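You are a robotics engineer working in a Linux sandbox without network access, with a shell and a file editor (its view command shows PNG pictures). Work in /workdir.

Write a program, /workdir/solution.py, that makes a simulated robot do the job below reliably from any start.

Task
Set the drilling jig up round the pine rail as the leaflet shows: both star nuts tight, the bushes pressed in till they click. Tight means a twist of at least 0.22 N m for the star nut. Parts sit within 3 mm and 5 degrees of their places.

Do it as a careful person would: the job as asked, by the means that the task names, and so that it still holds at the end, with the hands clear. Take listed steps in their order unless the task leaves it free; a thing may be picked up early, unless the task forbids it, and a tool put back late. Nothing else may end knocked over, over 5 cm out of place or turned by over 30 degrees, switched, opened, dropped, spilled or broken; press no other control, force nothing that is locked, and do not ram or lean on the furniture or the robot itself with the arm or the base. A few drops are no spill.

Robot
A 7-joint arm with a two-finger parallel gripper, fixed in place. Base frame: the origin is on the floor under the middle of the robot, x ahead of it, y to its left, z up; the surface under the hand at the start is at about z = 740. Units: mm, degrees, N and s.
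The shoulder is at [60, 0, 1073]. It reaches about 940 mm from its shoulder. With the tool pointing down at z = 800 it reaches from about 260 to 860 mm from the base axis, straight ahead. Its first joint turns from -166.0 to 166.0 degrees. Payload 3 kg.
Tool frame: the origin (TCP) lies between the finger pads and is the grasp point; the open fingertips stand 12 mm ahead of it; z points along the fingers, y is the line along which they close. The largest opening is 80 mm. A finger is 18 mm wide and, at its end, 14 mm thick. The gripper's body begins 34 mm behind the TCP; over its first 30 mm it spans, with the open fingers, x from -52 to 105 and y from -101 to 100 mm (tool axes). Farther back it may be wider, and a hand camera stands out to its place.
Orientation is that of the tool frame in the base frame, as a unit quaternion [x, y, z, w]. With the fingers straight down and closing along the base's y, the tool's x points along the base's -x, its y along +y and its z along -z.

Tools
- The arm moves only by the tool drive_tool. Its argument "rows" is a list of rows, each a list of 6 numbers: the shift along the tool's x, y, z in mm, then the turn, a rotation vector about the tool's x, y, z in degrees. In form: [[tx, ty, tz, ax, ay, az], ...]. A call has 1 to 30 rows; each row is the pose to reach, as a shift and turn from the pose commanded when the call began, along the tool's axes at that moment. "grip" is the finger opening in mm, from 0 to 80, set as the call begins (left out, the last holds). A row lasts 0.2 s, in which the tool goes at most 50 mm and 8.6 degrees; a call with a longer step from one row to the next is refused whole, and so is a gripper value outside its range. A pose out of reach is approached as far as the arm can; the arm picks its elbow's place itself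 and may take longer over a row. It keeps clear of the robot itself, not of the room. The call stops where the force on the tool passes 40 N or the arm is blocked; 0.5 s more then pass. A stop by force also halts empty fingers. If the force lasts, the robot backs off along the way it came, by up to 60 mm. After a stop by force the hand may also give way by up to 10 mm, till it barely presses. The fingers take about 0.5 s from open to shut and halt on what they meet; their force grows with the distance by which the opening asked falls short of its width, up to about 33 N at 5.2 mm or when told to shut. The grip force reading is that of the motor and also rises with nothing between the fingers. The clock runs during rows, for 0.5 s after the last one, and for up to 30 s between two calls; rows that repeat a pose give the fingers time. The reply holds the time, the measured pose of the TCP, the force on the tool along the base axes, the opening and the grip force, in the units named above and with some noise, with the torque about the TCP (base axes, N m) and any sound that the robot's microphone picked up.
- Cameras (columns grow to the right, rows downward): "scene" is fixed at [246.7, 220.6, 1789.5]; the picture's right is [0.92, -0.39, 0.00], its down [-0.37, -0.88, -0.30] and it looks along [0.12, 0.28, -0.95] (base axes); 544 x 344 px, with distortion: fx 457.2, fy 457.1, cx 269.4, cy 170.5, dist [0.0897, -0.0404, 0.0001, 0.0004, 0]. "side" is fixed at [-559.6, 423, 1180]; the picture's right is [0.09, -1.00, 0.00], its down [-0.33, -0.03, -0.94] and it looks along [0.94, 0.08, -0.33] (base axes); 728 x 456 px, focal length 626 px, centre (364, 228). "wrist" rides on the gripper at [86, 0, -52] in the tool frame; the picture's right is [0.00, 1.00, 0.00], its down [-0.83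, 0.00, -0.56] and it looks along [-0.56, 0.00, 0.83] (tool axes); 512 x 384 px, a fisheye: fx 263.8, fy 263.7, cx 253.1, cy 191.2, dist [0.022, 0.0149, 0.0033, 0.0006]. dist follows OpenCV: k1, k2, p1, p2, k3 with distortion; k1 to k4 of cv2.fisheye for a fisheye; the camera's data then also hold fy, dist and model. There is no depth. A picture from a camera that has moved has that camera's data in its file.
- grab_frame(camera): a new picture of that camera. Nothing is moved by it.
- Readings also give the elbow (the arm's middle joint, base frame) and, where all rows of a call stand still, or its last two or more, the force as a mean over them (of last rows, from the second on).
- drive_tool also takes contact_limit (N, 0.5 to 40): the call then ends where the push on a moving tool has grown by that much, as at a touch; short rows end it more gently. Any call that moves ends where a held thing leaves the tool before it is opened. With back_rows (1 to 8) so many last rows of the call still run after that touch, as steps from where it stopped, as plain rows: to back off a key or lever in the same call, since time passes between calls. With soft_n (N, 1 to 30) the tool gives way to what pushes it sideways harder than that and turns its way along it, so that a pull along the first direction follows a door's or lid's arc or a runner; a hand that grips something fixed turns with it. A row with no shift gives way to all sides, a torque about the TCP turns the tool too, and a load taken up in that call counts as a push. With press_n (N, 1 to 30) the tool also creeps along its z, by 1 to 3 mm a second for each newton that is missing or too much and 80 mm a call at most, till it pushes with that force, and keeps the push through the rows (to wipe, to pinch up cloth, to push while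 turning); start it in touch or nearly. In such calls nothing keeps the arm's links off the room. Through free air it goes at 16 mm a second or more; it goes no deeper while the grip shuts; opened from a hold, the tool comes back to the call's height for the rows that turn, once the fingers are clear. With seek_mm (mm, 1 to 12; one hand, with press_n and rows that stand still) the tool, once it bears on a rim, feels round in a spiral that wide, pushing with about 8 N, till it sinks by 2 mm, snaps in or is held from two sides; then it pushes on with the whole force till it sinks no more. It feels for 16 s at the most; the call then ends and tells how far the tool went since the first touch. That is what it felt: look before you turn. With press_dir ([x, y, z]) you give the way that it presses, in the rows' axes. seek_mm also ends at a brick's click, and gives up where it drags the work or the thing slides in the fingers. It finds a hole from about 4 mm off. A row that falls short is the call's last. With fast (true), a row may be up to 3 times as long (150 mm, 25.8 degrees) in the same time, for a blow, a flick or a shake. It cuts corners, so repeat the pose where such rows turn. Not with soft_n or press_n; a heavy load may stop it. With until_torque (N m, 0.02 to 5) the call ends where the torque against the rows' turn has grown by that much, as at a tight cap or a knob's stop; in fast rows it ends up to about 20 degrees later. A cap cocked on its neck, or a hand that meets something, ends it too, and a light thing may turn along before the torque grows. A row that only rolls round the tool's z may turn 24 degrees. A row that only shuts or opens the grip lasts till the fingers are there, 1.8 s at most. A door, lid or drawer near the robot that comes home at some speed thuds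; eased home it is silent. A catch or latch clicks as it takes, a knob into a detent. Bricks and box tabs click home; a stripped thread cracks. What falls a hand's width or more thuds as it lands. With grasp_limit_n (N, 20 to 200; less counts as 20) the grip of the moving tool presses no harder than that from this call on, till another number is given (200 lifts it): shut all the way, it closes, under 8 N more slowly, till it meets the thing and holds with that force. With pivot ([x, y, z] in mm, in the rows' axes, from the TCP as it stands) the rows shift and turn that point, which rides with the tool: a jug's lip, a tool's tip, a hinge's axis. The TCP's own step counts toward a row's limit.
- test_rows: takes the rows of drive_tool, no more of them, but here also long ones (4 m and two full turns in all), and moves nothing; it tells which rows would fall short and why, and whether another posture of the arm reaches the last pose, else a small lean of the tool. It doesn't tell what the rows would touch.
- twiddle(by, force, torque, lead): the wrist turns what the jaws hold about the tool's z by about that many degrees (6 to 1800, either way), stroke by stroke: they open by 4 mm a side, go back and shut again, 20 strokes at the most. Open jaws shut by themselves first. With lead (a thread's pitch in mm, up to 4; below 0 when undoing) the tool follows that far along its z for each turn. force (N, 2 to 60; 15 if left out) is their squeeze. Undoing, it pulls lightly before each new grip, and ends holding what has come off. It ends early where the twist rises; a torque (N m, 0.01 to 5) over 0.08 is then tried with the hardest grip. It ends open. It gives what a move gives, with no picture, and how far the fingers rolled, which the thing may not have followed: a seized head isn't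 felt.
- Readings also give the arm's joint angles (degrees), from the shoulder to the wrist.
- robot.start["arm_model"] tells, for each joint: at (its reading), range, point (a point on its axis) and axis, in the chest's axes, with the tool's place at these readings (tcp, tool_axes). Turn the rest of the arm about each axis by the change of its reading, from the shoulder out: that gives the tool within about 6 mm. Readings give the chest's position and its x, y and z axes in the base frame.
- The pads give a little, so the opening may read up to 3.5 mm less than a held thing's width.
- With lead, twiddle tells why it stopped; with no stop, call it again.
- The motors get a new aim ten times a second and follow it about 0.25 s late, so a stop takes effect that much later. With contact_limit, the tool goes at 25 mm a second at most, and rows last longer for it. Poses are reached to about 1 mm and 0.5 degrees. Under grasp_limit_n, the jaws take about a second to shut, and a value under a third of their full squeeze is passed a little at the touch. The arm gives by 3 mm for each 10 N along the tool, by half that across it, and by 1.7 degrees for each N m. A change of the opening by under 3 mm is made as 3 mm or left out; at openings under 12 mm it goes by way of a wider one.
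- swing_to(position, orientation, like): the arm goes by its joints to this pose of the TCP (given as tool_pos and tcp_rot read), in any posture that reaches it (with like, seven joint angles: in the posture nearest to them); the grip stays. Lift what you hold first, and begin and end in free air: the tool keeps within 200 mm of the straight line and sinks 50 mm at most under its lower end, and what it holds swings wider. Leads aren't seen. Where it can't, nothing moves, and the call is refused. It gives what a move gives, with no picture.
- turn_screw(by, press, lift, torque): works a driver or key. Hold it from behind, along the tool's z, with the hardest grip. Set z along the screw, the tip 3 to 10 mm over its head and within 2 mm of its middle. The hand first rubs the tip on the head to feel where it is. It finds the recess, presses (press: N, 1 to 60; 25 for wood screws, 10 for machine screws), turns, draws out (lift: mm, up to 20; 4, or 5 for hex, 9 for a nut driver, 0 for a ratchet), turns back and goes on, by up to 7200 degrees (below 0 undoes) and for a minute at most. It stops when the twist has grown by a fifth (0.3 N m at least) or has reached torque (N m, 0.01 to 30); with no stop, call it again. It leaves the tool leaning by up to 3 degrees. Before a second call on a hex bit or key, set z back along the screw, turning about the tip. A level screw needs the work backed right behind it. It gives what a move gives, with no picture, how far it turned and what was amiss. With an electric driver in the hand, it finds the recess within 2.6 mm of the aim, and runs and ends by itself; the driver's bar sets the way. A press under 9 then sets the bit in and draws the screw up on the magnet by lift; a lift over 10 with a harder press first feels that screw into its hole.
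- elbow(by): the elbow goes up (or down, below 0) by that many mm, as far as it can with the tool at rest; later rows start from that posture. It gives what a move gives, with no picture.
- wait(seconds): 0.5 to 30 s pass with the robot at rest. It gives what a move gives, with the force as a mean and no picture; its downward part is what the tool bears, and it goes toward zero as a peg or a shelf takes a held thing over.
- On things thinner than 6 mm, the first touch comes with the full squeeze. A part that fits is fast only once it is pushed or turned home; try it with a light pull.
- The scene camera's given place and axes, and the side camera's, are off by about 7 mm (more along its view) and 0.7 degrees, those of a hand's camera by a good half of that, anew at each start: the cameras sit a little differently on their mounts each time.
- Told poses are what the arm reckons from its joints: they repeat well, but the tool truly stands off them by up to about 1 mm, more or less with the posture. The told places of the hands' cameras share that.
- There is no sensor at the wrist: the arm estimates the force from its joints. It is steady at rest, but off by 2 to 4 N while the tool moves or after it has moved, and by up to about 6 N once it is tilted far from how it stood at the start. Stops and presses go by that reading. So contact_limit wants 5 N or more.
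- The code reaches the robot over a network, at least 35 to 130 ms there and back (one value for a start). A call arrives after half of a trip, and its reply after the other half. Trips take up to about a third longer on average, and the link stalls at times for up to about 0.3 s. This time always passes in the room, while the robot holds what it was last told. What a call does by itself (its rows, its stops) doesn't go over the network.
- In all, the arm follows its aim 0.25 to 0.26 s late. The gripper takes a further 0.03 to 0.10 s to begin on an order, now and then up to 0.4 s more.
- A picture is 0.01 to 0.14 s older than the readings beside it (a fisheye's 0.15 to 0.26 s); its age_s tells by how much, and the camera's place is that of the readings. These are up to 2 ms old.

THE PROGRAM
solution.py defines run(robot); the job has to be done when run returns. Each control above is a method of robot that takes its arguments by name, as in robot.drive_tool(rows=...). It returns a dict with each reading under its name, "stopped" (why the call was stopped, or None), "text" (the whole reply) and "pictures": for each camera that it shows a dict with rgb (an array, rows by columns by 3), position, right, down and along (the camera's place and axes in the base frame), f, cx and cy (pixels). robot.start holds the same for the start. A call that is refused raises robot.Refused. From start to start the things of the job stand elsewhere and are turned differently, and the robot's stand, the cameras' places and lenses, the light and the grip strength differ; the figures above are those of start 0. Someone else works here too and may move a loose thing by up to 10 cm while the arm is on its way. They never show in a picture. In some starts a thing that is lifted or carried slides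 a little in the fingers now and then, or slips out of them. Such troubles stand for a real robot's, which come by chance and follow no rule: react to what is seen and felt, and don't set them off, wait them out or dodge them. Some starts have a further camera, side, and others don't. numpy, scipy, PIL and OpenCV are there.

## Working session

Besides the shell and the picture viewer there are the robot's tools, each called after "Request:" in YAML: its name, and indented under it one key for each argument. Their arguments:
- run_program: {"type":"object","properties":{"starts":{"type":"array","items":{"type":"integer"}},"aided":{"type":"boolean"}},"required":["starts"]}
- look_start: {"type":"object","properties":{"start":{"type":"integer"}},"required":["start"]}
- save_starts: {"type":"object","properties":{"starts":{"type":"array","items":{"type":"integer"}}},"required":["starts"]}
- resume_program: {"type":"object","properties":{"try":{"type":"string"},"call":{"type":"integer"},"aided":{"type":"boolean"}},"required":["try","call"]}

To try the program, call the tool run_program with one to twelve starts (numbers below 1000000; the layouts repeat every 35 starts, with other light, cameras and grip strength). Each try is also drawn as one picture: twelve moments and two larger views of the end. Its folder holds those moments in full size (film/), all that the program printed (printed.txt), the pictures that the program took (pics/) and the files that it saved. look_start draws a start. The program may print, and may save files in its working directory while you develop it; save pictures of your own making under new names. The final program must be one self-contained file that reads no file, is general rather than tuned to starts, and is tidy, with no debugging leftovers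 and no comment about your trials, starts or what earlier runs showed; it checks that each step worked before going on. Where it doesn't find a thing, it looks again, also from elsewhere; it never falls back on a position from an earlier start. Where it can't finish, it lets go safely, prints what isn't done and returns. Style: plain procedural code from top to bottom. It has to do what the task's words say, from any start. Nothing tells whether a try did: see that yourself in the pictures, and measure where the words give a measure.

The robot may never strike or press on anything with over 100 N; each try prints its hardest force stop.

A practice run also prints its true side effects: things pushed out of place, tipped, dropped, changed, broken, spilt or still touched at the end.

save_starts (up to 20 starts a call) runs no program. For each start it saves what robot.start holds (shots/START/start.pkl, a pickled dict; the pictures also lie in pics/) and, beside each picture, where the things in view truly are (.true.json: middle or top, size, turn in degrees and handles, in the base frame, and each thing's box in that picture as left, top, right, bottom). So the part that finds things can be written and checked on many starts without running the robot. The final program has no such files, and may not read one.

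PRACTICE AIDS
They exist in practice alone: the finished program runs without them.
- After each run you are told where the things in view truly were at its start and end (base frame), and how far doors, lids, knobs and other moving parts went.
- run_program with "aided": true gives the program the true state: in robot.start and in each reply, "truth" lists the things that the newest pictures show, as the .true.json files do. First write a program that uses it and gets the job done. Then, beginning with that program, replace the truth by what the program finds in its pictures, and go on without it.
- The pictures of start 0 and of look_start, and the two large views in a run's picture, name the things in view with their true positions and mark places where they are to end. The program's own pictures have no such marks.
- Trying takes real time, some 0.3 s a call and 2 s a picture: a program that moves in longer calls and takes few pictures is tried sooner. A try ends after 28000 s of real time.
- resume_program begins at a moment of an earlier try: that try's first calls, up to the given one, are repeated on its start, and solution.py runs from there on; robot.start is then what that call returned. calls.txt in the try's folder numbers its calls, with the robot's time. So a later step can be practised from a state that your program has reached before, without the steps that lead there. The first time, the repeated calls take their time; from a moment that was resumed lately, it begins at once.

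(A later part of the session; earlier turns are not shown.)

```bash
cd /workdir && cat src/d_cam.py src/e_move.py src/f_sight.py
```

```text
# ---------------------------------------------------------------- the hand camera

def told_camera(picture):
    out = np.eye(4)
    out[:3, :3] = Rotation.from_matrix(np.c_[picture['right'], picture['down'], picture['along']]).as_matrix()
    out[:3, 3] = picture['position']
    return out


def bend(lens, angle):
    k, square = lens['dist'], angle * angle
    return angle * (1 + square * (k[0] + square * (k[1] + square * (k[2] + square * k[3]))))


def project(lens, points):
    """Pixels of points given in the camera's frame."""
    aside = np.hypot(points[..., 0], points[..., 1]) + 1e-9
    scale = bend(lens, np.minimum(np.arctan2(aside, points[..., 2]), 1.6)) / aside
    return np.stack([lens['cx'] + lens['f'] * scale * points[..., 0],
                     lens['cy'] + lens['fy'] * scale * points[..., 1]], -1)


def pixel_rays(lens, shape):
    """The unit ray of every pixel, in the camera's frame."""
    x, y = np.meshgrid((np.arange(shape[1]) - lens['cx']) / lens['f'], (np.arange(shape[0]) - lens['cy']) / lens['fy'])
    bent = np.hypot(x, y) + 1e-9
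    angles = np.linspace(0, 1.6, 800)
    angle = np.interp(bent, bend(lens, angles), angles)
    return np.stack([x / bent * np.sin(angle), y / bent * np.sin(angle), np.cos(angle)], -1)


def sample(image, pixels, how=cv2.INTER_LINEAR):
    """The image's values at any array of pixels."""
    flat = pixels.reshape(-1, 2).astype(np.float32)
    count = len(flat)
    flat = np.vstack([flat, np.zeros((1000 - count % 1000, 2), np.float32)]).reshape(-1, 1000, 2)
    values = cv2.remap(image, flat, None, how, borderMode=cv2.BORDER_REPLICATE)
    return values.reshape((-1,) + image.shape[2:])[:count].reshape(pixels.shape[:-1] + image.shape[2:])


def finger_shape(opening):
    """The fingers and the underside of the hand, in the tool's frame, as they hide things."""
    shape = [slab(0, 0, 34, 197, -70, -33)]
    for side in (-1, 1):
        shape += [slab(0, side * (opening / 2 + 7), 19, 15, -12, 12.5),
                  slab(0, side * (opening / 2 + 15), 21, 16, -19, -9),
                  slab(0, side * (opening / 2 + 20), 23, 27, -34, -17)]
    return shape


def camera_of(world, view):
    return view['tool'] @ world['mount']


def in_frame(view, pixels, border):
    rows, columns = view['image'].shape[:2]
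    return ((pixels[..., 0] > border) & (pixels[..., 0] < columns - 1 - border) & (pixels[..., 1] > border)
            & (pixels[..., 1] < rows - 1 - border)
            & (np.hypot(pixels[..., 0] - columns / 2, pixels[..., 1] - rows / 2) < 0.585 * columns))


def hand_cover(view):
    return [(finger_shape(view['opening']), view['tool'])]


def seen_edges(world, view, shape, frame, covers, step):
    """The edge points of a shape that show in a view: places in its frame, pixels, outward normals, outline flags."""
    camera = camera_of(world, view)
    eye = camera[:3, 3]
    local = inverse(camera) @ frame
    points, tangents, outward, outline = shape_edges(shape, carry(inverse(frame), eye), step)
    pixels = project(world['lens'], carry(local, points))
    along = unit(project(world['lens'], carry(local, points + 0.1 * tangents)) - pixels)
    normals = np.c_[along[:, 1], -along[:, 0]]
    out = project(world['lens'], carry(local, points + 0.1 * outward)) - pixels
    normals *= np.where(np.sum(normals * out, 1) < 0, -1, 1)[:, None]
    placed = carry(frame, points)
    keep = in_frame(view, pixels, 5) & (entry(shape, frame, eye, placed, -0.4) > 0.99)
    for cover, cover_frame in covers:
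        keep &= entry(cover, cover_frame, eye, placed, 0.6) > 1
    return points[keep], pixels[keep], normals[keep], outline[keep]


def find_edges(image, pixels, normals, reach):
    """Along each normal, the distance in pixels to the likeliest edge, and that edge's contrast."""
    steps = np.arange(-reach - 1, reach + 1.01, 0.5)
    along = np.c_[-normals[:, 1], normals[:, 0]]
    line = pixels[:, None] + steps[None, :, None] * normals[:, None]
    profile = sum(sample(image, line + k * along[:, None], cv2.INTER_CUBIC) for k in (-1, 0, 1)) / 3
    change = profile[:, 2:] - profile[:, :-2]
    grey = change.mean(2, keepdims=True)
    slope = np.sqrt(3 * grey[..., 0] ** 2 + 4 * np.sum((change - grey) ** 2, 2))
    steps = steps[1:-1]
    peak = (slope[:, 1:-1] >= slope[:, :-2]) & (slope[:, 1:-1] >= slope[:, 2:])
    score = peak * np.sqrt(slope[:, 1:-1]) * np.exp(-0.5 * (steps[1:-1] / (0.8 * reach)) ** 2)
    best, row = score.argmax(1) + 1, np.arange(len(pixels))
    a, b, c = slope[row, best - 1], slope[row, best], slope[row, best + 1]
    return steps[best] + np.clip(0.25 * (a - c) / (a - 2 * b + c - 1e-9), -0.5, 0.5), b * (score.max(1) > 0)


def fit_edges(world, sights, spread, reaches, step=1.5):
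    """Finds the numbers that lay shapes' edges on the pictures' edges.

    A sight is a view, a shape, a function from the numbers to the shape's pose, and the shapes that may hide it.
    The numbers start at zero and are expected within their spread. Returns them, the share of the outline
    that met an edge, and the count of edge points in sight.
    """
    spread = np.array(spread, float)
    numbers = np.zeros(len(spread))
    share, count = 0.0, 0
    for reach in reaches:
        met, rows = [], []
        for view, shape, placing, covers in sights:
            frame = placing(numbers)
            points, pixels, normals, outline = seen_edges(world, view, shape, frame, covers, step)
            if len(points) < 6:
                continue
            offset, contrast = find_edges(view['image'], pixels, normals, reach)
            back = inverse(camera_of(world, view))
            slopes = np.zeros((len(points), len(spread)))
            for k, nudge in enumerate(0.01 * np.eye(len(spread))):
                moved = project(world['lens'], carry(back @ placing(numbers + nudge), points))
                slopes[:, k] = np.sum((moved - pixels) * normals, 1) / 0.01
            trust = np.clip(contrast / view['grain'] / 4 - 0.5, 0, 1) * np.where(outline, 1, 0.6)
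            rows.append((slopes, offset, trust))
            met.append(((np.abs(offset) < 1.2) & (contrast > 2.5 * view['grain']))[outline])
        if not rows:
            return numbers, 0.0, 0
        slopes, offset, trust = (np.concatenate(column) for column in zip(*rows))
        change = np.zeros(len(spread))
        for width in (0.6 * reach, 0.35 * reach, 0.3 * reach):
            weight = trust / (1 + ((offset - slopes @ change) / width) ** 2) ** 2 / (0.5 * reach) ** 2
            change = np.linalg.solve(np.diag(spread ** -2) + slopes.T @ (slopes * weight[:, None]),
                                     slopes.T @ (weight * offset) - numbers / spread ** 2)
        numbers = numbers + change
        met = np.concatenate(met)
        share, count = (met.mean() if len(met) else 0.0), len(offset)
    return numbers, share, count


def make_view(world, picture, opening):
    image = picture['rgb'].astype(np.float32)
    rough = np.abs(image[:, 1:] - image[:, :-1]).sum(2)
    return {'image': image, 'opening': opening, 'grain': max(0.8, 0.35 * float(np.median(rough))),
            'tool': world['origin'] @ told_camera(picture) @ inverse(world['told_mount'])}


# ---------------------------------------------------------------- the arm

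STRETCHED = 33.0  # the least bend of the elbow that is planned with


def hand_pose(stance):
    """The tool's pose for a stance: x, y, z, the camera's heading, the fingers' lean that way, and their roll."""
    return pose(stance[:3], (0, 0, stance[3])) @ pose(turn=(stance[5], 0, 0)) @ pose(turn=(0, 180 - stance[4], 0))


def stance_of(tool):
    heading, roll = bearing(tool[:3, 1]) - 90, np.degrees(np.arcsin(np.clip(tool[2, 1], -1, 1)))
    along = (pose(turn=(-roll, 0, 0)) @ pose(turn=(0, 0, -heading)) @ tool)[:3, 2]
    return np.r_[tool[:3, 3], heading, np.degrees(np.arctan2(along[0], -along[2])), roll]


def raised(stance, rise):
    return stance + np.array([0, 0, rise, 0, 0, 0])


def here(world):
    return stance_of(world['tool'])


def azimuth(world, place):
    return bearing(np.asarray(place)[:2] - world['shoulder'][:2])


def radius(world, place):
    return np.linalg.norm(np.asarray(place)[..., :2] - world['shoulder'][:2], axis=-1)


def twist(world, stance):
    """The heading counted from the arm's direction, in the turn that the last joint can make."""
    return wrap(stance[3] - azimuth(world, stance) - 45) + 45


def arm_chain(world, angles):
    """The tool's pose, and the points and axes of the joints, at these joint angles."""
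    model, frame, points, axes = world['arm'], world['chest'], [], []
    for point, axis, change in zip(model['point'], model['axis'], np.asarray(angles) - model['at']):
        points.append(carry(frame, point))
        axes.append(frame[:3, :3] @ axis)
        link = pose(turn=np.multiply(axis, change))
        link[:3, 3] = point - link[:3, :3] @ point
        frame = frame @ link
    tool = pose(model['tcp'])
    tool[:3, :3] = np.transpose(model['tool_axes'])
    return frame @ tool, np.array(points), np.array(axes)


def posture(world, stance):
    """Joint angles that reach a stance with the elbow up and room to spare, or None."""
    goal = hand_pose(stance)
    aside = np.radians(twist(world, stance))
    angles = np.array([azimuth(world, stance), 35, 0, 100, 0, 45 - stance[4] * np.cos(aside), -np.degrees(aside)])
    free = [0, 1, 3, 4, 5, 6]
    for count in range(25):
        tool, points, axes = arm_chain(world, angles)
        miss = np.r_[goal[:3, 3] - tool[:3, 3], 300 * cv2.Rodrigues(goal[:3, :3] @ tool[:3, :3].T)[0].ravel()]
        if np.linalg.norm(miss) < 0.5:
            low, high = np.transpose(world['arm']['range'])
            inside = np.all(angles > low + 5) and np.all(angles < high - 5) and abs(angles[4]) < 110
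            return angles if inside else None
        if count > 7 and angles[3] == STRETCHED:
            return None
        slopes = np.c_[np.cross(axes, tool[:3, 3] - points), 300 * axes][free].T
        step = np.degrees(np.linalg.solve(slopes.T @ slopes + 30 * np.eye(6), slopes.T @ miss))
        angles[free] += step * min(1, 20 / np.abs(step).max())
        angles[3] = max(angles[3], STRETCHED)
    return None


def note(world, reply):
    """Keeps a reply's readings."""
    tool = pose(reply['tool_pos'])
    tool[:3, :3] = Rotation.from_quat(reply['tcp_rot']).as_matrix()
    world.update(reading=reply, tool=world['origin'] @ tool, opening=reply['gripper_width'])
    world['heard'] += ' ' + str(reply.get('heard', ''))
    return reply


def drive(world, poses, **options):
    """One call of the arm through these poses of the tool."""
    back = inverse(world['tool'])
    rows = [[round(float(value), 3) for value in np.r_[(back @ goal)[:3, 3], turn_of(back @ goal)]] for goal in poses]
    return note(world, world['robot'].drive_tool(rows=rows, **options))


def stand(world, rows=2, **options):
    return drive(world, [world['tool']] * rows, **options)


def leg(world, start, end, pace):
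    """The stances on a straight line to an end, a row apart."""
    change = end - start
    change[3] = wrap(azimuth(world, end) - azimuth(world, start)) + twist(world, end) - twist(world, start)
    count = int(max(np.linalg.norm(change[:3]) / pace, np.abs(change[3:]).sum() / 7)) + 1
    return [start + change * (k + 1) / count for k in range(count)]


def glide(world, stances, pace=35, **options):
    """Moves through stances on straight lines, easing into each. Tells whether the tool got there."""
    path = [here(world)]
    for stance in stances:
        path += leg(world, path[-1], stance, pace)
        path.insert(-1, 0.7 * path[-1] + 0.3 * path[-2])
    path = path[1:] + path[-1:]
    for first in range(0, len(path), 30):
        poses = [hand_pose(stance) for stance in path[first:first + 30]]
        if drive(world, poses, **options)['stopped'] or gap(world, poses[-1]) > 20:
            return False
    return gap(world, poses[-1]) < 4


def gap(world, goal):
    """How far the tool stands from a pose, a degree counting as a millimetre."""
    miss = inverse(world['tool']) @ goal
    return max(np.linalg.norm(miss[:3, 3]), np.linalg.norm(turn_of(miss)))


def tidy_elbow(world, most=15):
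    """Brings the elbow back over the line from shoulder to wrist, where it has wandered off to a side."""
    wrist = arm_chain(world, world['reading']['joint angles'])[1][5] - world['shoulder']
    elbow = carry(world['origin'], world['reading']['elbow']) - world['shoulder']
    side = unit(np.cross(wrist, [0, 0, 1]))
    if abs(np.degrees(np.arctan2(elbow @ side, elbow @ unit(np.cross(side, wrist))))) > most:
        note(world, world['robot'].elbow(by=150))


def look(world):
    """A settled picture of the hand camera."""
    picture = world['robot'].grab_frame(camera='wrist')['pictures']['wrist']
    return make_view(world, picture, world['opening'])


def rebase(world, frame, views=()):
    """Makes a pose the frame that everything is reckoned in from now on."""
    for keeper, key in [(world, 'origin'), (world, 'chest'), (world, 'tool')] + [(view, 'tool') for view in views]:
        keeper[key] = inverse(frame) @ keeper[key]
    world['shoulder'] = carry(world['chest'], world['arm']['point'][1])


def begin(robot):
    """What the program knows of the robot and the room, filled in as it goes."""
    start = robot.start
    picture = start['pictures']['wrist']
    world = {'robot': robot, 'arm': {key: np.array(value, float) for key, value in start['arm_model'].items()},
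             'origin': np.eye(4), 'chest': pose(start['chest position']), 'heard': '',
             'lens': {key: picture[key] for key in ('f', 'fy', 'cx', 'cy', 'dist')},
             'fixed': [], 'fitted': [], 'loose': [], 'held': None, 'felt': []}
    world['chest'][:3, :3] = np.transpose(start['chest axes'])
    world['rays'] = pixel_rays(world['lens'], picture['rgb'].shape)
    note(world, start)
    world['mount'] = world['told_mount'] = inverse(world['tool']) @ told_camera(picture)
    rebase(world, pose((0, 0, TABLE_HEIGHT)))
    return world


# ---------------------------------------------------------------- seeing what lies on the table

CORNER, EXTENT, CELL = np.array([-700, -480]), np.array([1400, 1000]), 4
GROUND = np.dstack(np.meshgrid(*[np.arange(c, c + e, CELL, dtype=float) for c, e in zip(CORNER, EXTENT)]))
COOL = np.array([-0.45, -0.44, 0.89])  # weighs the logarithms of red, green and blue into a bluish tint


def disc(reach):
    return cv2.getStructuringElement(cv2.MORPH_ELLIPSE, (2 * reach + 1, 2 * reach + 1))


def read_map(chart, points, cell=1):
    """A map's values under these points."""
    index = np.clip((points[..., :2] - CORNER) / cell + 0.5, 0, np.array(chart.shape[::-1]) - 1).astype(int)
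    return chart[index[..., 1], index[..., 0]]


def solids(world, but=None):
    """The shape, pose and colour of all that is known to stand on the table."""
    parts = [thing for thing in world['fitted'] + world['loose'] if thing is not but]
    return world['fixed'] + [(PARTS[t['kind']]['shape'], t['pose'], PARTS[t['kind']]['colour']) for t in parts]


def relief(known):
    """A map, at a millimetre a cell, of how high these solids stand."""
    heights = np.zeros(EXTENT[::-1], np.float32)
    for shape, frame, _ in known:
        for piece in shape:
            if piece.get('hole'):
                continue
            piece = dict(piece, radius=piece['radius'] + piece['lobes']) if 'lobes' in piece else piece
            points = carry(frame, shape_points([piece]))[:, :2] - CORNER
            low, high = np.clip([points.min(0) - 3, points.max(0) + 4], 0, EXTENT).astype(int)
            x, y = np.meshgrid(np.arange(low[0], high[0]), np.arange(low[1], high[1]))
            eye = np.r_[(low + high) / 2 + CORNER, 1e6]
            tops = 1e6 * (1 - entry([piece], frame, eye, np.dstack([x + CORNER[0], y + CORNER[1], 0 * x])))
            heights[y, x] = np.maximum(heights[y, x], tops)
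    return heights


def log_colours(view):
    return np.log(cv2.GaussianBlur(view['image'], (0, 0), 0.9) + 4)


def clear_pixels(world, view):
    """The pixels of a view that lie in the lens's circle and past the fingers."""
    if 'clear' not in view:
        rows, columns = view['image'].shape[:2]
        hidden = entry(finger_shape(view['opening']), np.eye(4), world['mount'][:3, 3],
                       carry(world['mount'], world['rays']), 1.0) < np.inf
        view['clear'] = in_frame(view, np.dstack(np.meshgrid(np.arange(columns), np.arange(rows))), 0) & ~hidden
    return view['clear']


def colour_masks(world, view):
    """Sorts a view's pixels by how their colour differs from the table's."""
    if 'masks' not in view:
        change = log_colours(view) - world['table']
        red, blue, light = change[..., 0] - change[..., 1], change[..., 2] - change[..., 1], change.max(2)
        cool, warm, dark = change @ COOL, 0.55 * red - 0.83 * blue, light < -0.9
        masks = {'red': (red > 0.5) & (light > -1.2),
                 'yellow': (blue < -0.36) & (blue < -1.5 * red) & (light > -1.3),
                 'blue': (cool > 0.45) & (light > -1.2),
                 'black': dark & (red < 0.5) & (cool < 0.45) | (light < -1.3),
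                 'wood': (warm > 0.065) & (blue > -0.36) & (red < 0.3) & ~dark,
                 'grey': (cool > 0.055) & (cool < 0.45) & ~dark,
                 'steel': (cool > 0.095) & (cool < 0.4) & ~dark,
                 'table': (cool < 0.045) & (warm < 0.06) & (np.abs(red) < 0.07) & (light > -0.6)}
        clear = clear_pixels(world, view)
        view['masks'] = {name: cv2.morphologyEx((mask & clear).astype(np.uint8), cv2.MORPH_OPEN, disc(1))
                         for name, mask in masks.items()}
    return view['masks']


def from_above(world, view, image, height=0.0):
    """An image of a view, laid out on a level at this height, and which cells of that level the view shows."""
    points = np.dstack([GROUND, np.full(GROUND.shape[:2], height)])
    pixels = project(world['lens'], carry(inverse(camera_of(world, view)), points))
    clear = sample(clear_pixels(world, view).astype(np.uint8), pixels, cv2.INTER_NEAREST) > 0
    return sample(image, pixels, cv2.INTER_NEAREST), clear & in_frame(view, pixels, 1)


def best_rectangle(evidence, length, width, yaws):
    """Where on a map a rectangle is best filled and its surround emptiest: a score up to 1, and the pose."""
    steps = np.arange(-70, 71) * CELL
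    best = (-1.0, np.eye(4))
    for yaw in yaws:
        local = np.dstack(np.meshgrid(steps, steps)) @ pose(turn=(0, 0, yaw))[:2, :2]
        beyond = (np.abs(local) - (length / 2, width / 2)).max(2)
        inside, around = beyond < 0, (beyond >= 0) & (beyond < 24)
        kernel = inside / inside.sum() - around / around.sum()
        scores = cv2.filter2D(evidence.astype(np.float32), -1, kernel / 2, borderType=cv2.BORDER_CONSTANT)
        if scores.max() > best[0]:
            best = (scores.max(), pose((*GROUND.reshape(-1, 2)[scores.argmax()], 0), (0, 0, yaw)))
    return best


def covers_of(view, known):
    return hand_cover(view) + [(shape, frame) for shape, frame, _ in known]


def patch_of(world, view, box, colour, covers):
    """Pixels on a grid over a box, a point on the ray of each, and how far along it a thing of a colour shows."""
    rows, columns = view['image'].shape[:2]
    step = 1 + int(np.sqrt(np.prod(box[1] - box[0])) / 55)
    low, high = np.maximum(box[0], 0).astype(int), np.minimum(box[1], (columns, rows)).astype(int)
    pixels = np.s_[low[1]:max(high[1], low[1]):step, low[0]:max(high[0], low[0]):step]
    camera = camera_of(world, view)
    points = carry(camera, world['rays'][pixels])
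    sight = np.where(clear_pixels(world, view)[pixels], 1e4, 0)
    for shape, frame, tint in covers:
        depth = entry(shape, frame, camera[:3, 3], points, 1.5 if tint == colour else 0)
        sight = np.where(depth < np.inf, 0, sight) if tint == colour else np.minimum(sight, depth + 3)
    return pixels, points, sight


def on_level(eye, points, height):
    """Where the lines from an eye through points meet a level."""
    return eye + (points - eye) * (height - eye[2]) / np.minimum(points[..., 2:] - eye[2], -1e-3)


def blobs(world, view, colour):
    """The patches of a colour over the table that the jig, its fitted parts and the leaflet do not explain."""
    camera = camera_of(world, view)
    for name in ('grey', 'steel') if colour == 'grey' else (colour,):
        mask = colour_masks(world, view)[name].copy()
        where = np.nonzero(mask)
        points = carry(camera, world['rays'][where])
        keep = read_map(world['top'], on_level(camera[:3, 3], points, DECK), CELL) > 0
        for shape, frame, tint in solids(dict(world, loose=[])):
            if tint in (colour, 'print'):
                keep[keep] = entry(shape, frame, camera[:3, 3], points[keep], 1.5) == np.inf
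        mask[where] = keep
        mask = cv2.morphologyEx(mask, cv2.MORPH_OPEN, disc(1))
        for outline in cv2.findContours(mask, cv2.RETR_EXTERNAL, cv2.CHAIN_APPROX_SIMPLE)[0]:
            if cv2.contourArea(outline) > 40:
                yield cv2.drawContours(np.zeros_like(mask), [outline], 0, 1, cv2.FILLED)


def overlap(kind, frame, eye, points, sight, blob):
    """How well a part's silhouette and a blob agree, and the silhouette."""
    shown = entry(PARTS[kind]['shape'], frame, eye, points) < sight
    return (shown & blob).sum() / max((shown | blob).sum(), 1), shown


def guesses(kind, eye, points, sight, blob, heights):
    """The ways in which a part could lie and make this blob, each with its overlap."""
    for level in np.unique(np.rint(read_map(heights, on_level(eye, points[blob], 30)).tolist() + [0])):
        if level > 60:
            break
        for rest in PARTS[kind]['rests']:
            half = middle(kind, resting(kind, rest, 0, (0, 0, 0)))[2]
            spots = on_level(eye, points, level + half)[..., :2]
            centre = spots[blob].mean(0)
            spread, axes = np.linalg.eigh(np.cov(spots[blob].T))
            if not 0.35 < 3.5 * np.sqrt(spread[1]) / SIZE[kind].max() < 2.5:
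                continue
            if kind in ROUND and rest % 180 == 0:
                yaws = (0, 20, 40) if kind == 'nut' else (0,)
            else:
                yaws = bearing(axes[:, 1]) + np.arange(0, 360 if kind in HEADED else 180, 22.5)
            for yaw in yaws[:1] if SIZE[kind][0] > 100 else yaws:
                place = centre.copy()
                for _ in range(3):
                    frame = resting(kind, rest, yaw, (*place, level))
                    score, shown = overlap(kind, frame, eye, points, sight, blob)
                    if score < 0.2:
                        break
                    place += centre - spots[shown].mean(0)
                under = read_map(heights, carry(frame, POINTS[kind] * (0.8, 0.8, 1)))
                if np.any(np.abs(under - level) < 1.5) and np.mean(under > level + 1.5) < 0.25:
                    yield score, kind, frame


def part_in_sight(world, view, kind, frame, known):
    """The share of a part that lies in a view, is not hidden and does not blend with what is behind it."""
    camera = camera_of(world, view)
    points = carry(frame, POINTS[kind])
    shown = in_frame(view, project(world['lens'], carry(inverse(camera), points)), 3)
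    shown &= entry(*hand_cover(view)[0], camera[:3, 3], points, 1.5) > 1
    for shape, cover_frame, tint in known:
        depth = entry(shape, cover_frame, camera[:3, 3], points, -1.0)
        shown &= depth > (1e3 if tint == PARTS[kind]['colour'] else 0.99)
    return shown.mean()


def explain(world, view, mask, kinds, known, heights):
    """The part that best explains a blob, with its pose, a score up to 1, its distance and its share in sight."""
    eye = camera_of(world, view)[:3, 3]
    left, top, wide, high = cv2.boundingRect(mask)
    box = np.array([[left, top], [left + wide, top + high]]) + np.outer(SIDES, [4 + 0.4 * max(wide, high)] * 2)
    pixels, points, sight = patch_of(world, view, box, PARTS[kinds[0]]['colour'], known)
    blob = mask[pixels] > 0
    if blob.sum() < 12:
        return None
    options = [option for kind in kinds for option in guesses(kind, eye, points, sight, blob, heights)]
    options += [(overlap(thing['kind'], thing['pose'], eye, points, sight, blob)[0] + 0.03, thing['kind'], thing['pose'])
                for thing in world['loose'] if thing['kind'] in kinds]
    options.sort(key=lambda option: -option[0])
    upright = [option for option in options if option[2][2, 2] > 0.95][:1]
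    things = []
    for score, kind, frame in options[:4] + upright:
        if score < max(0.45, options[0][0] - 0.2):
            continue
        distance = np.linalg.norm(middle(kind, frame) - eye)

        def placing(numbers):
            return nudged(kind, frame, (numbers[0], numbers[1], 0), (0, 0, numbers[2]))
        numbers, share, _ = fit_edges(world, [(view, PARTS[kind]['shape'], placing, covers_of(view, known))],
                                      [4, 4, 12], [5, 3, 2, 2], 0.8 + distance / 250)
        frame = placing(numbers)
        score = 0.55 * overlap(kind, frame, eye, points, sight, blob)[0] + 0.45 * share + 0.02 * (frame[2, 2] > 0.95)
        if kind == 'sleeve' and frame[2, 2] < 0.95:
            score -= max(0, 0.4 - (colour_share(world, view, kind, frame, known, 'steel') or 0))
        things.append({'kind': kind, 'pose': frame, 'score': score, 'distance': distance,
                       'shown': part_in_sight(world, view, kind, frame, known)})
    return max(things, key=lambda thing: thing['score'], default=None)


def missing(world, kind):
    return PARTS[kind]['count'] - sum(thing['kind'] == kind for thing in world['fitted'])


def place_of(thing):
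    return middle(thing['kind'], thing['pose'])


def same_part(one, other):
    return (PARTS[one['kind']]['colour'] == PARTS[other['kind']]['colour']
            and np.linalg.norm(place_of(one) - place_of(other)) < 0.7 * SIZE[one['kind']][1] + 0.2 * SIZE[one['kind']][0])


def spot(world, view):
    """The loose parts that a view shows."""
    known = solids(dict(world, loose=[]))
    heights = relief(known)
    wanted = [kind for kind in PARTS if missing(world, kind)]
    found = []
    for colour in sorted({PARTS[kind]['colour'] for kind in wanted}):
        kinds = [kind for kind in wanted if PARTS[kind]['colour'] == colour]
        found += [explain(world, view, mask, kinds, known, heights) for mask in blobs(world, view, colour)]
    found = [thing for thing in found if thing and thing['score'] > 0.62 and thing['shown'] > 0.5
             and read_map(world['ours'], place_of(thing), CELL)]
    return [thing for thing in found if thing is max((t for t in found if same_part(t, thing)), key=merit)]


def merit(thing):
    """How far a sighting can be trusted."""
    return thing['score'] + 0.2 * thing['shown'] - thing['distance'] / 2000


def colour_share(world, view, kind, frame, known, colour=None):
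    """How much of a part at this pose shows the part's colour, or None where little of it is in sight."""
    camera = camera_of(world, view)
    if part_in_sight(world, view, kind, frame, [(shape, at, None) for shape, at, _ in known]) < 0.5:
        return None
    corners = project(world['lens'], carry(inverse(camera) @ frame, POINTS[kind]))
    pixels, points, sight = patch_of(world, view, np.array([corners.min(0), corners.max(0) + 1]), None, known)
    depth = entry(PARTS[kind]['shape'], frame, camera[:3, 3], points)
    if np.sum(depth < sight) < max(20, 0.5 * np.sum(depth < np.inf)):
        return None
    return colour_masks(world, view)[colour or PARTS[kind]['colour']][pixels][depth < sight].mean()


def forget(world, thing):
    world['loose'] = [other for other in world['loose'] if other is not thing]


def candidates(world, kind):
    return sorted((thing for thing in world['loose'] if thing['kind'] == kind), key=merit, reverse=True)


def take_in(world, view):
    """Brings the list of loose parts up to date with a view. Returns the parts that the view shows."""
    seen = []
    for new in spot(world, view):
        same = [thing for thing in world['loose'] if same_part(thing, new)]
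        lead = 0.3 if new['distance'] < 220 else 0.03
        best = max(same + [new], key=lambda thing: merit(thing) + lead * (thing is new))
        for thing in same:
            forget(world, thing)
        world['loose'].append(best)
        seen.append(best)
    for thing in world['loose']:
        if not any(thing is other for other in seen):
            share = colour_share(world, view, thing['kind'], thing['pose'], solids(world, thing))
            if share is not None and share < (0.1 if thing['kind'] == 'sleeve' else 0.3):
                forget(world, thing)
    for kind in PARTS:
        for thing in candidates(world, kind)[missing(world, kind):]:
            if thing['score'] < 0.85 or not missing(world, kind):
                forget(world, thing)
    return seen
```

```bash
cd /workdir && cat src/g_survey.py src/h_plan.py
```

```text
# ---------------------------------------------------------------- finding the jig, the leaflet and the parts

SURVEY = [(-290, -200), (-290, 30), (0, 30), (280, 30), (280, -200), (0, -200)]
CLOSE_UPS = [((0, -120, 180), 90, 0), ((-110, 0, 180), 10, 0), ((0, -20, 210), 90, -28),
             ((110, 0, 180), 170, 0), ((30, 110, 180), 250, 0)]
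FINGER_PADS = [slab(0, s * 44.9, 18, 9, -5.8, 8.8) for s in SIDES]  # as they show at the widest opening
WORK_HALF_LENGTH = 510.0  # the jig's parts are laid out within this distance of its middle


def camera_stance(world, place, heading, lean):
    """The stance that puts the camera at a place."""
    stance = np.array([0, 0, 0, heading, lean, 0.0])
    stance[:3] = place - carry(hand_pose(stance), world['mount'][:3, 3])
    return stance


def look_from(world, place, heading, leans):
    """A view from high up, looking as steeply down as the arm can."""
    stances = [camera_stance(world, place, heading, lean) for lean in leans]
    glide(world, [next((stance for stance in stances if posture(world, stance) is not None), stances[-1])], grip=80)
    tidy_elbow(world)
    return look(world)


def find_base(world):
    """Looks round the table for the jig's base, first where the room's camera aims, and reckons from it."""
    scene = carry(world['origin'], [world['robot'].start['pictures']['scene'][key] for key in ('position', 'along')])
    aim = on_level(scene[0], scene[0] + scene[1] - world['origin'][:3, 3], 0)
    first = float(np.clip(azimuth(world, aim), -100, 100))
    for direction in [d for d in first + np.array([0, -25, 25, 60, 100, -60, -100, -140, 140]) if abs(d) < 150]:
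        ahead = bearing(world['chest'][:3, 0])
        now = wrap(azimuth(world, here(world)) - ahead)
        arc = np.radians(ahead + np.linspace(now, direction, 2 + int(abs(direction - now) / 40))[1:])
        glide(world, [np.r_[world['shoulder'][:2] + 430 * np.array([np.cos(a), np.sin(a)]), 340, np.degrees(a), -15, 0]
                      for a in arc], grip=80)
        tidy_elbow(world)
        rebase(world, pose((*world['shoulder'][:2], 0), (0, 0, ahead + direction - 90)) @ pose((0, 580, 0)))
        view = look(world)
        colours, shown = from_above(world, view, log_colours(view))
        world['table'] = np.median(colours[shown & np.all(np.abs(GROUND) < (330, 200), axis=2)], axis=0)
        grey, shown = from_above(world, view, colour_masks(world, view)['grey'], DECK)
        score, frame = best_rectangle(shown * (2.0 * grey - 1), 300, 130, range(-88, 90, 3))
        if score > 0.65:
            rebase(world, frame)
            return True
    return False


def calibrate(world, far, near):
    """Fits the base's pose and the camera's mount to views from all round. Tells how well they then agree."""
    share = 0.0
    for views, shape, play, reaches in ((far, BASE[:1], 0.01, [14, 10, 7, 5, 3]), (far + near, BASE[:1], 1, [12, 8, 5, 3, 2]),
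                                        (near, BASE, 1, [3, 2, 2, 2])):
        def seen_shift(numbers, view):
            camera = camera_of(world, view)
            return camera @ inverse(pose(numbers[:3], numbers[3:6])) @ inverse(camera)
        sights = [(view, shape, lambda n, view=view: seen_shift(n, view) @ pose(n[6:9], (0, 0, n[9])), hand_cover(view))
                  for view in views]
        if shape is BASE:
            sights += [(view, FINGER_PADS, lambda n, view=view: seen_shift(n, view) @ view['tool'], []) for view in views]
        spread = np.r_[play * np.array([4, 4, 4, 0.5, 0.5, 0.5]), 8, 8, 1, 2]
        numbers, share, _ = fit_edges(world, sights, spread, reaches, 2 if shape is BASE else 4)
        world['mount'] = world['mount'] @ pose(numbers[:3], numbers[3:6])
        rebase(world, pose(numbers[6:9], (0, 0, numbers[9])), far + near)
    return share


def table_edge(profile, steps):
    """The first place, going out along a profile of tints, where the table gives way to the floor."""
    profile = median_filter(profile, 41, mode='nearest')
    rise = profile[4:] - profile[:-4]
    found = np.nonzero((rise > 0.025) & (np.abs(steps[2:-2]) > 200))[0]
    return steps[2 + found[0] + rise[found[0]:found[0] + 5].argmax()] if len(found) else steps[-1]


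def chart_table(world, views):
    """Takes the table's colour, and maps its top, where that is bare, and where the jig's parts may lie."""
    x, y = GROUND[..., 0], GROUND[..., 1]
    around = (np.abs(x) < 400) & (np.abs(y + 50) < 220) & ((np.abs(x) > 200) | (y < -100))
    layers = [from_above(world, view, log_colours(view)) for view in views]
    world['table'] = np.median(np.vstack([colours[shown & around] for colours, shown in layers]), axis=0)
    tint = np.min([np.where(shown, (colours - world['table']) @ COOL, 1) for colours, shown in layers], axis=0)
    across = np.median(tint[(y[:, 0] > -280) & (y[:, 0] < -80)], axis=0)
    along = np.median(tint[:, np.abs(x[0]) < 400], axis=1)
    left, right = (table_edge(across[s * x[0] > 0][::s], x[0][s * x[0] > 0][::s]) for s in SIDES)
    front = table_edge(along[y[:, 0] < 0][::-1], y[:, 0][y[:, 0] < 0][::-1])
    world['top'] = ((x > left + 8) & (x < right - 8) & (y > front + 8)).astype(np.uint8)
    bare = np.zeros_like(world['top'])
    for view in views:
        mask, shown = from_above(world, view, cv2.erode(colour_masks(world, view)['table'], disc(1)))
        bare |= mask & shown
    world['bare'] = cv2.morphologyEx(bare, cv2.MORPH_CLOSE, disc(1))
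    world['ours'] = world['top'] & ((np.abs(x) < WORK_HALF_LENGTH) | (cv2.erode(world['bare'], disc(5)) > 0))


def find_leaflet(world, views):
    """The leaflet's pose, from the table that it hides and the edges of its paper."""
    behind = world['top'] * (GROUND[..., 1] > 160) * (GROUND[..., 1] < 400)
    foot = best_rectangle((1 - 2.0 * world['bare']) * behind, LEAFLET_WIDTH, 80, range(-24, 25, 2))[1]
    papers = []
    for view in views:
        cool = np.clip((log_colours(view) - world['table']) @ COOL, -0.01, 0.08)
        papers.append(dict(view, image=np.dstack([600 * cool] * 3).astype(np.float32), grain=3))
    fits = []
    for aside in (0, -24, 24):
        def placing(numbers):
            turned = foot @ pose((aside + numbers[0], numbers[1] - 38, 0), (0, 0, numbers[2]))
            return turned @ pose(turn=(-LEAFLET_LEAN, 0, 0))
        sights = [(view, LEAFLET_FACE, placing, hand_cover(view)) for view in papers]
        numbers, share, _ = fit_edges(world, sights, [15, 8, 3], [12, 8, 5, 3, 2, 2], 5)
        fits.append((share, placing(numbers)))
    return max(fits, key=lambda fit: fit[0])[1]


def survey(world):
    """Views of the whole table round the jig."""
    glide(world, [np.r_[here(world)[:2], max(here(world)[2], 250), here(world)[3:]]])
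    return [look_from(world, (x, y, 330), 90, (-22, -12, 0, 10)) for x, y in SURVEY]


def take_stock(world):
    """Measures the jig, the camera's mount, the leaflet and the loose parts. Tells whether that worked."""
    if not find_base(world):
        return False
    far = survey(world)
    near = [look_from(world, place, heading, (lean, 0)) for place, heading, lean in CLOSE_UPS]
    if calibrate(world, far, near) < 0.6:
        return False
    chart_table(world, far)
    world['fixed'] = [(BASE + TABS, np.eye(4), 'grey'), (RACKS, np.eye(4), 'table'),
                      (LEAFLET, find_leaflet(world, far), 'print')]
    for view in far + near:
        take_in(world, view)
    return True


# ---------------------------------------------------------------- planning the hand's way

HOUSING = [slab(0, 0, 48, 202, -66, -44), slab(0, 0, 70, 206, -130, -62), slab(-32, 0, 44, 38, -75, -35),
           slab(58, 0, 80, 38, -85, -48), slab(92, 0, 30, 38, -95, -58)]
LEANS = (0, 10, -10, 20, -20, 30, -30, 35, -38, -45)
HOVER = 60.0
RAIL_GRIP = 31.0  # the rail is held this far from its middle, so that the fingers pass between the stops


def hand_points(opening):
    """Points all over the hand, in the tool's frame."""
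    clouds = []
    for piece in finger_shape(opening) + HOUSING:
        low, high = np.r_[piece['at'] - piece['half'], piece['low']], np.r_[piece['at'] + piece['half'], piece['high']]
        step = 4.5 if piece['high'] > -30 else 8
        grid = np.stack(np.meshgrid(*[np.linspace(a, b, 2 + int((b - a) / step)) for a, b in zip(low, high)]), -1)
        clouds.append(grid[np.any((grid == low) | (grid == high), axis=-1)])
    return np.vstack(clouds)


def clearance(heights, points):
    return np.min(points[:, 2] - read_map(heights, points))


def reachable(world, stance, heights):
    """Whether the arm reaches a stance with its wrist clear of everything."""
    angles = posture(world, stance)
    if angles is None:
        return False
    _, joints, axes = arm_chain(world, angles)
    spine = joints[5] + np.outer(np.linspace(-50, 110, 5), axes[5])
    belly = np.array([(0, 0, -58), (40, 0, -42), (-40, 0, -42), (0, 40, -42), (0, -40, -42)])
    return clearance(heights, (spine[:, None] + belly).reshape(-1, 3)) > 3


def holds(thing):
    """The ways to close the fingers on a part: heading, roll, width, grasp point, its slack, and if it fits so."""
    kind, frame = thing['kind'], thing['pose']
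    part, upright = PARTS[kind], frame[2, 2] > 0.97
    point = carry(frame, (0, 0, part['hold'] if upright else part['waist']))
    if not upright:
        point[2] = max(point[2], lowest(kind, frame) + 15)
    if kind in ROUND and abs(frame[2, 2]) > 0.97:
        for heading in bearing(frame[:3, 0]) + np.arange(0, 360, 60 if kind == 'nut' else 15):
            yield heading, 0, SIZE[kind][1], point, 5, upright
        return
    across = unit(np.cross(frame[:3, 2], (0, 0, 1))) if kind in ROUND else frame[:3, 0]
    for k, closing in enumerate((across, np.cross(frame[:3, 2], across), frame[:3, 2])):
        if abs(closing[2]) > 0.45 or SIZE[kind][k] > 60 or (kind in ROUND and k == 1):
            continue
        centred = point + closing * (closing @ (place_of(thing) - point))
        slack = 2.1 if kind in ('pad', 'plate') else 8 if kind in ROUND and k == 2 else 4.5
        for side in SIDES:
            heading, roll = bearing(side * closing) - 90, np.degrees(np.arcsin(side * closing[2]))
            back = -pose(turn=(0, 0, heading))[:3, 0]
            back = unit(frame[:3, 0] * (frame[:3, 0] @ back)) if SIZE[kind][0] > 100 else back
            fitting = {'rail': RAIL_GRIP}.get(kind, 0)
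            for shift in {'rail': (RAIL_GRIP, 0, -30, 60, -60), 'plate': (0, 30, -30), 'pad': (0, 7, -7)}.get(kind, (0,)):
                for extra in (0, 2, -2, 4, -4, 7, -7) if SIZE[kind][0] > 100 else (0,):
                    direct = upright and k == 1 and shift == fitting
                    yield heading, roll + extra, SIZE[kind][k], centred + shift * back, slack, direct


def righting(kind, held):
    """The lean of the hand at which a held part stands the right way up, as far as a lean can do that."""
    up = held[:3, 2]
    lean = np.degrees(np.arctan2(-up[0], -up[2]))
    return lean if kind in HEADED else wrap(lean, 180)


def rest_lean(kind, held, lean):
    """The lean to put a held part down with, and how many more regrasps it will need after that."""
    wanted = righting(kind, held)
    best = np.clip(wanted, min(LEANS), max(LEANS) - 3)
    if abs(held[1, 2]) < 0.5 and abs(wanted - best) < 20:
        return best, 0
    if abs(held[1, 2]) < 0.5 and abs(wrap(wanted - lean)) > 135:
        best = max((min(LEANS), max(LEANS) - 3), key=lambda end: abs(end - lean))
        return (best, 1) if abs(best - lean) > 65 else (lean, 2)
    return np.clip(lean, min(LEANS), max(LEANS) - 3), 1


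def plan_grasp(world, thing):
    """The handiest grasp of a part that the arm reaches and that touches nothing else."""
    kind = thing['kind']
    heights = relief(solids(world))
    others = relief(solids(world, thing))
    charts = {margin: np.maximum(heights, cv2.dilate(others, disc(margin))) for margin in (2, 7)}
    unknown = (cv2.erode(1 - world['bare'], disc(2)) > 0) & (cv2.dilate(heights, disc(12))[::CELL, ::CELL] == 0)
    poses = [thing['pose']]
    if kind in ROUND and kind not in HEADED and thing['pose'][2, 2] < 0.97:
        poses.append(nudged(kind, thing['pose'], 0, 180 * thing['pose'][:3, 0]))
    options = []
    for frame in poses:
        for heading, roll, width, point, slack, direct in holds(dict(thing, pose=frame)):
            for lean in LEANS:
                stance = np.r_[point, heading, lean, roll]
                held = inverse(hand_pose(stance)) @ frame
                cost = (0.8 * abs(lean) * (frame[2, 2] > 0.97) + 9 * np.degrees(np.arccos(min(1, np.abs(held[1, :3]).max())))
                        * (kind not in ROUND) + 0.3 * np.linalg.norm((point - place_of(thing))[:2])
                        + 0.05 * abs(twist(world, stance) - 30) + 0.1 * min(abs(wrap(heading - here(world)[3])), 30))
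                if not (direct and lean == 0):
                    put, regrasps = rest_lean(kind, held, lean)
                    cost += 100 + 80 * regrasps + abs(righting(kind, held) - put) * (regrasps == 0)
                    cost += 0.5 * abs(lean) * (regrasps > 0)
                for margin, spare in ((7, 18), (2, 10), (2, 7)):
                    options.append({'cost': cost + 3 * (18 - spare), 'stance': stance, 'pose': frame, 'margin': margin,
                                    'opening': min(80, round(width + spare)), 'width': width, 'slack': slack, 'direct': direct and lean == 0})
    hands = {opening: hand_points(opening) for opening in {option['opening'] for option in options}}
    best = None
    for option in sorted(options, key=lambda option: option['cost']):
        if best and option['cost'] > best['cost']:
            break
        points = carry(hand_pose(option['stance']), hands[option['opening']])
        rise = max(0.0, 1 - clearance(charts[option['margin']], points))
        option['cost'] += 4 * rise + 150 * read_map(unknown, points, CELL).mean()
        option['stance'] = raised(option['stance'], rise)
        if rise < option['slack'] and (not best or option['cost'] < best['cost']) \
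                and reachable(world, option['stance'], charts[7]):
            best = option
    return best


def plan_rest(world, lean):
    """A stance that puts the held part down on bare table, where it can be taken up again with ease."""
    kind, held = world['held']['kind'], world['held']['pose']
    heights = cv2.dilate(relief(solids(world)), disc(10))
    crowded = cv2.dilate(heights[::CELL, ::CELL], disc(6)) > 0
    free = (cv2.erode(world['bare'] & world['top'], disc(9), borderValue=0) > 0) & ~crowded
    hand = hand_points(world['opening'] + 16)
    spots = GROUND[::5, ::5][free[::5, ::5]]
    costs = np.abs(radius(world, spots) - 660) + 0.4 * np.linalg.norm(spots - here(world)[:2], axis=1)
    costs += 0.5 * np.maximum(spots[:, 1] - 100, 0) + np.maximum(np.abs(spots[:, 0]) - 360, 0)
    turns = (90, 60, 120, -90) if abs(held[1, 2]) > 0.7 else (0, 180, 30, -30, 150, 60, -60, 90, -90)
    for turn, spot_cost in ((turn, limit) for limit in (250, 1e4) for turn in turns):
        for place in spots[np.argsort(costs)][np.sort(costs) < spot_cost]:
            stance = np.r_[place, 0, azimuth(world, place) + turn, lean, world['held']['roll']]
            part, points = carry(hand_pose(stance) @ held, POINTS[kind]), carry(hand_pose(stance), hand)
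            stance[2] = max(-part[:, 2].min(), 1 - points[:, 2].min())
            if read_map(free, part, CELL).all() and clearance(heights, points + (0, 0, stance[2])) > 0.5 \
                    and reachable(world, stance, heights):
                return stance
    return None


def travel(world, goal, grip=None):
    """Takes the hand, and what it holds, over all that stands in the way to a stance."""
    start = here(world)
    heights = cv2.dilate(relief(solids(world)), disc(12))
    points = hand_points(max(world['opening'], grip or 0))[::2]
    if world['held']:
        points = np.vstack([points, carry(world['held']['pose'], POINTS[world['held']['kind']])])
    routes = []
    for level in (0, 100, 120, 150, 190, 240, 300):
        ends = [raised(stance, max(0, level - stance[2])) for stance in (start, goal)]
        between = np.r_[(start[:2] + goal[:2]) * (0.35, 0) + (0, -60), max(ends[0][2], ends[1][2]), 120, 0, 0]
        routes += [(level, ends), (level + 75, [ends[0], between, ends[1]])]
    for _, route in sorted(routes, key=lambda item: item[0]):
        rows = [row for a, b in zip(route, route[1:]) for row in leg(world, a, b, 15)]
        if all(clearance(heights, carry(hand_pose(row), points)) > 12 for row in rows) \
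                and all(reachable(world, row, heights) for row in rows[3:-2:5]):
            break
    route = [stance for stance, last in zip(route + [goal], [start] + route) if np.abs(stance - last).max() > 0.5]
    arrived = glide(world, route or [goal], **({} if grip is None else {'grip': grip}))
    if not world['reading']['stopped']:
        tidy_elbow(world)
        arrived = arrived or glide(world, [goal])
    return arrived
```

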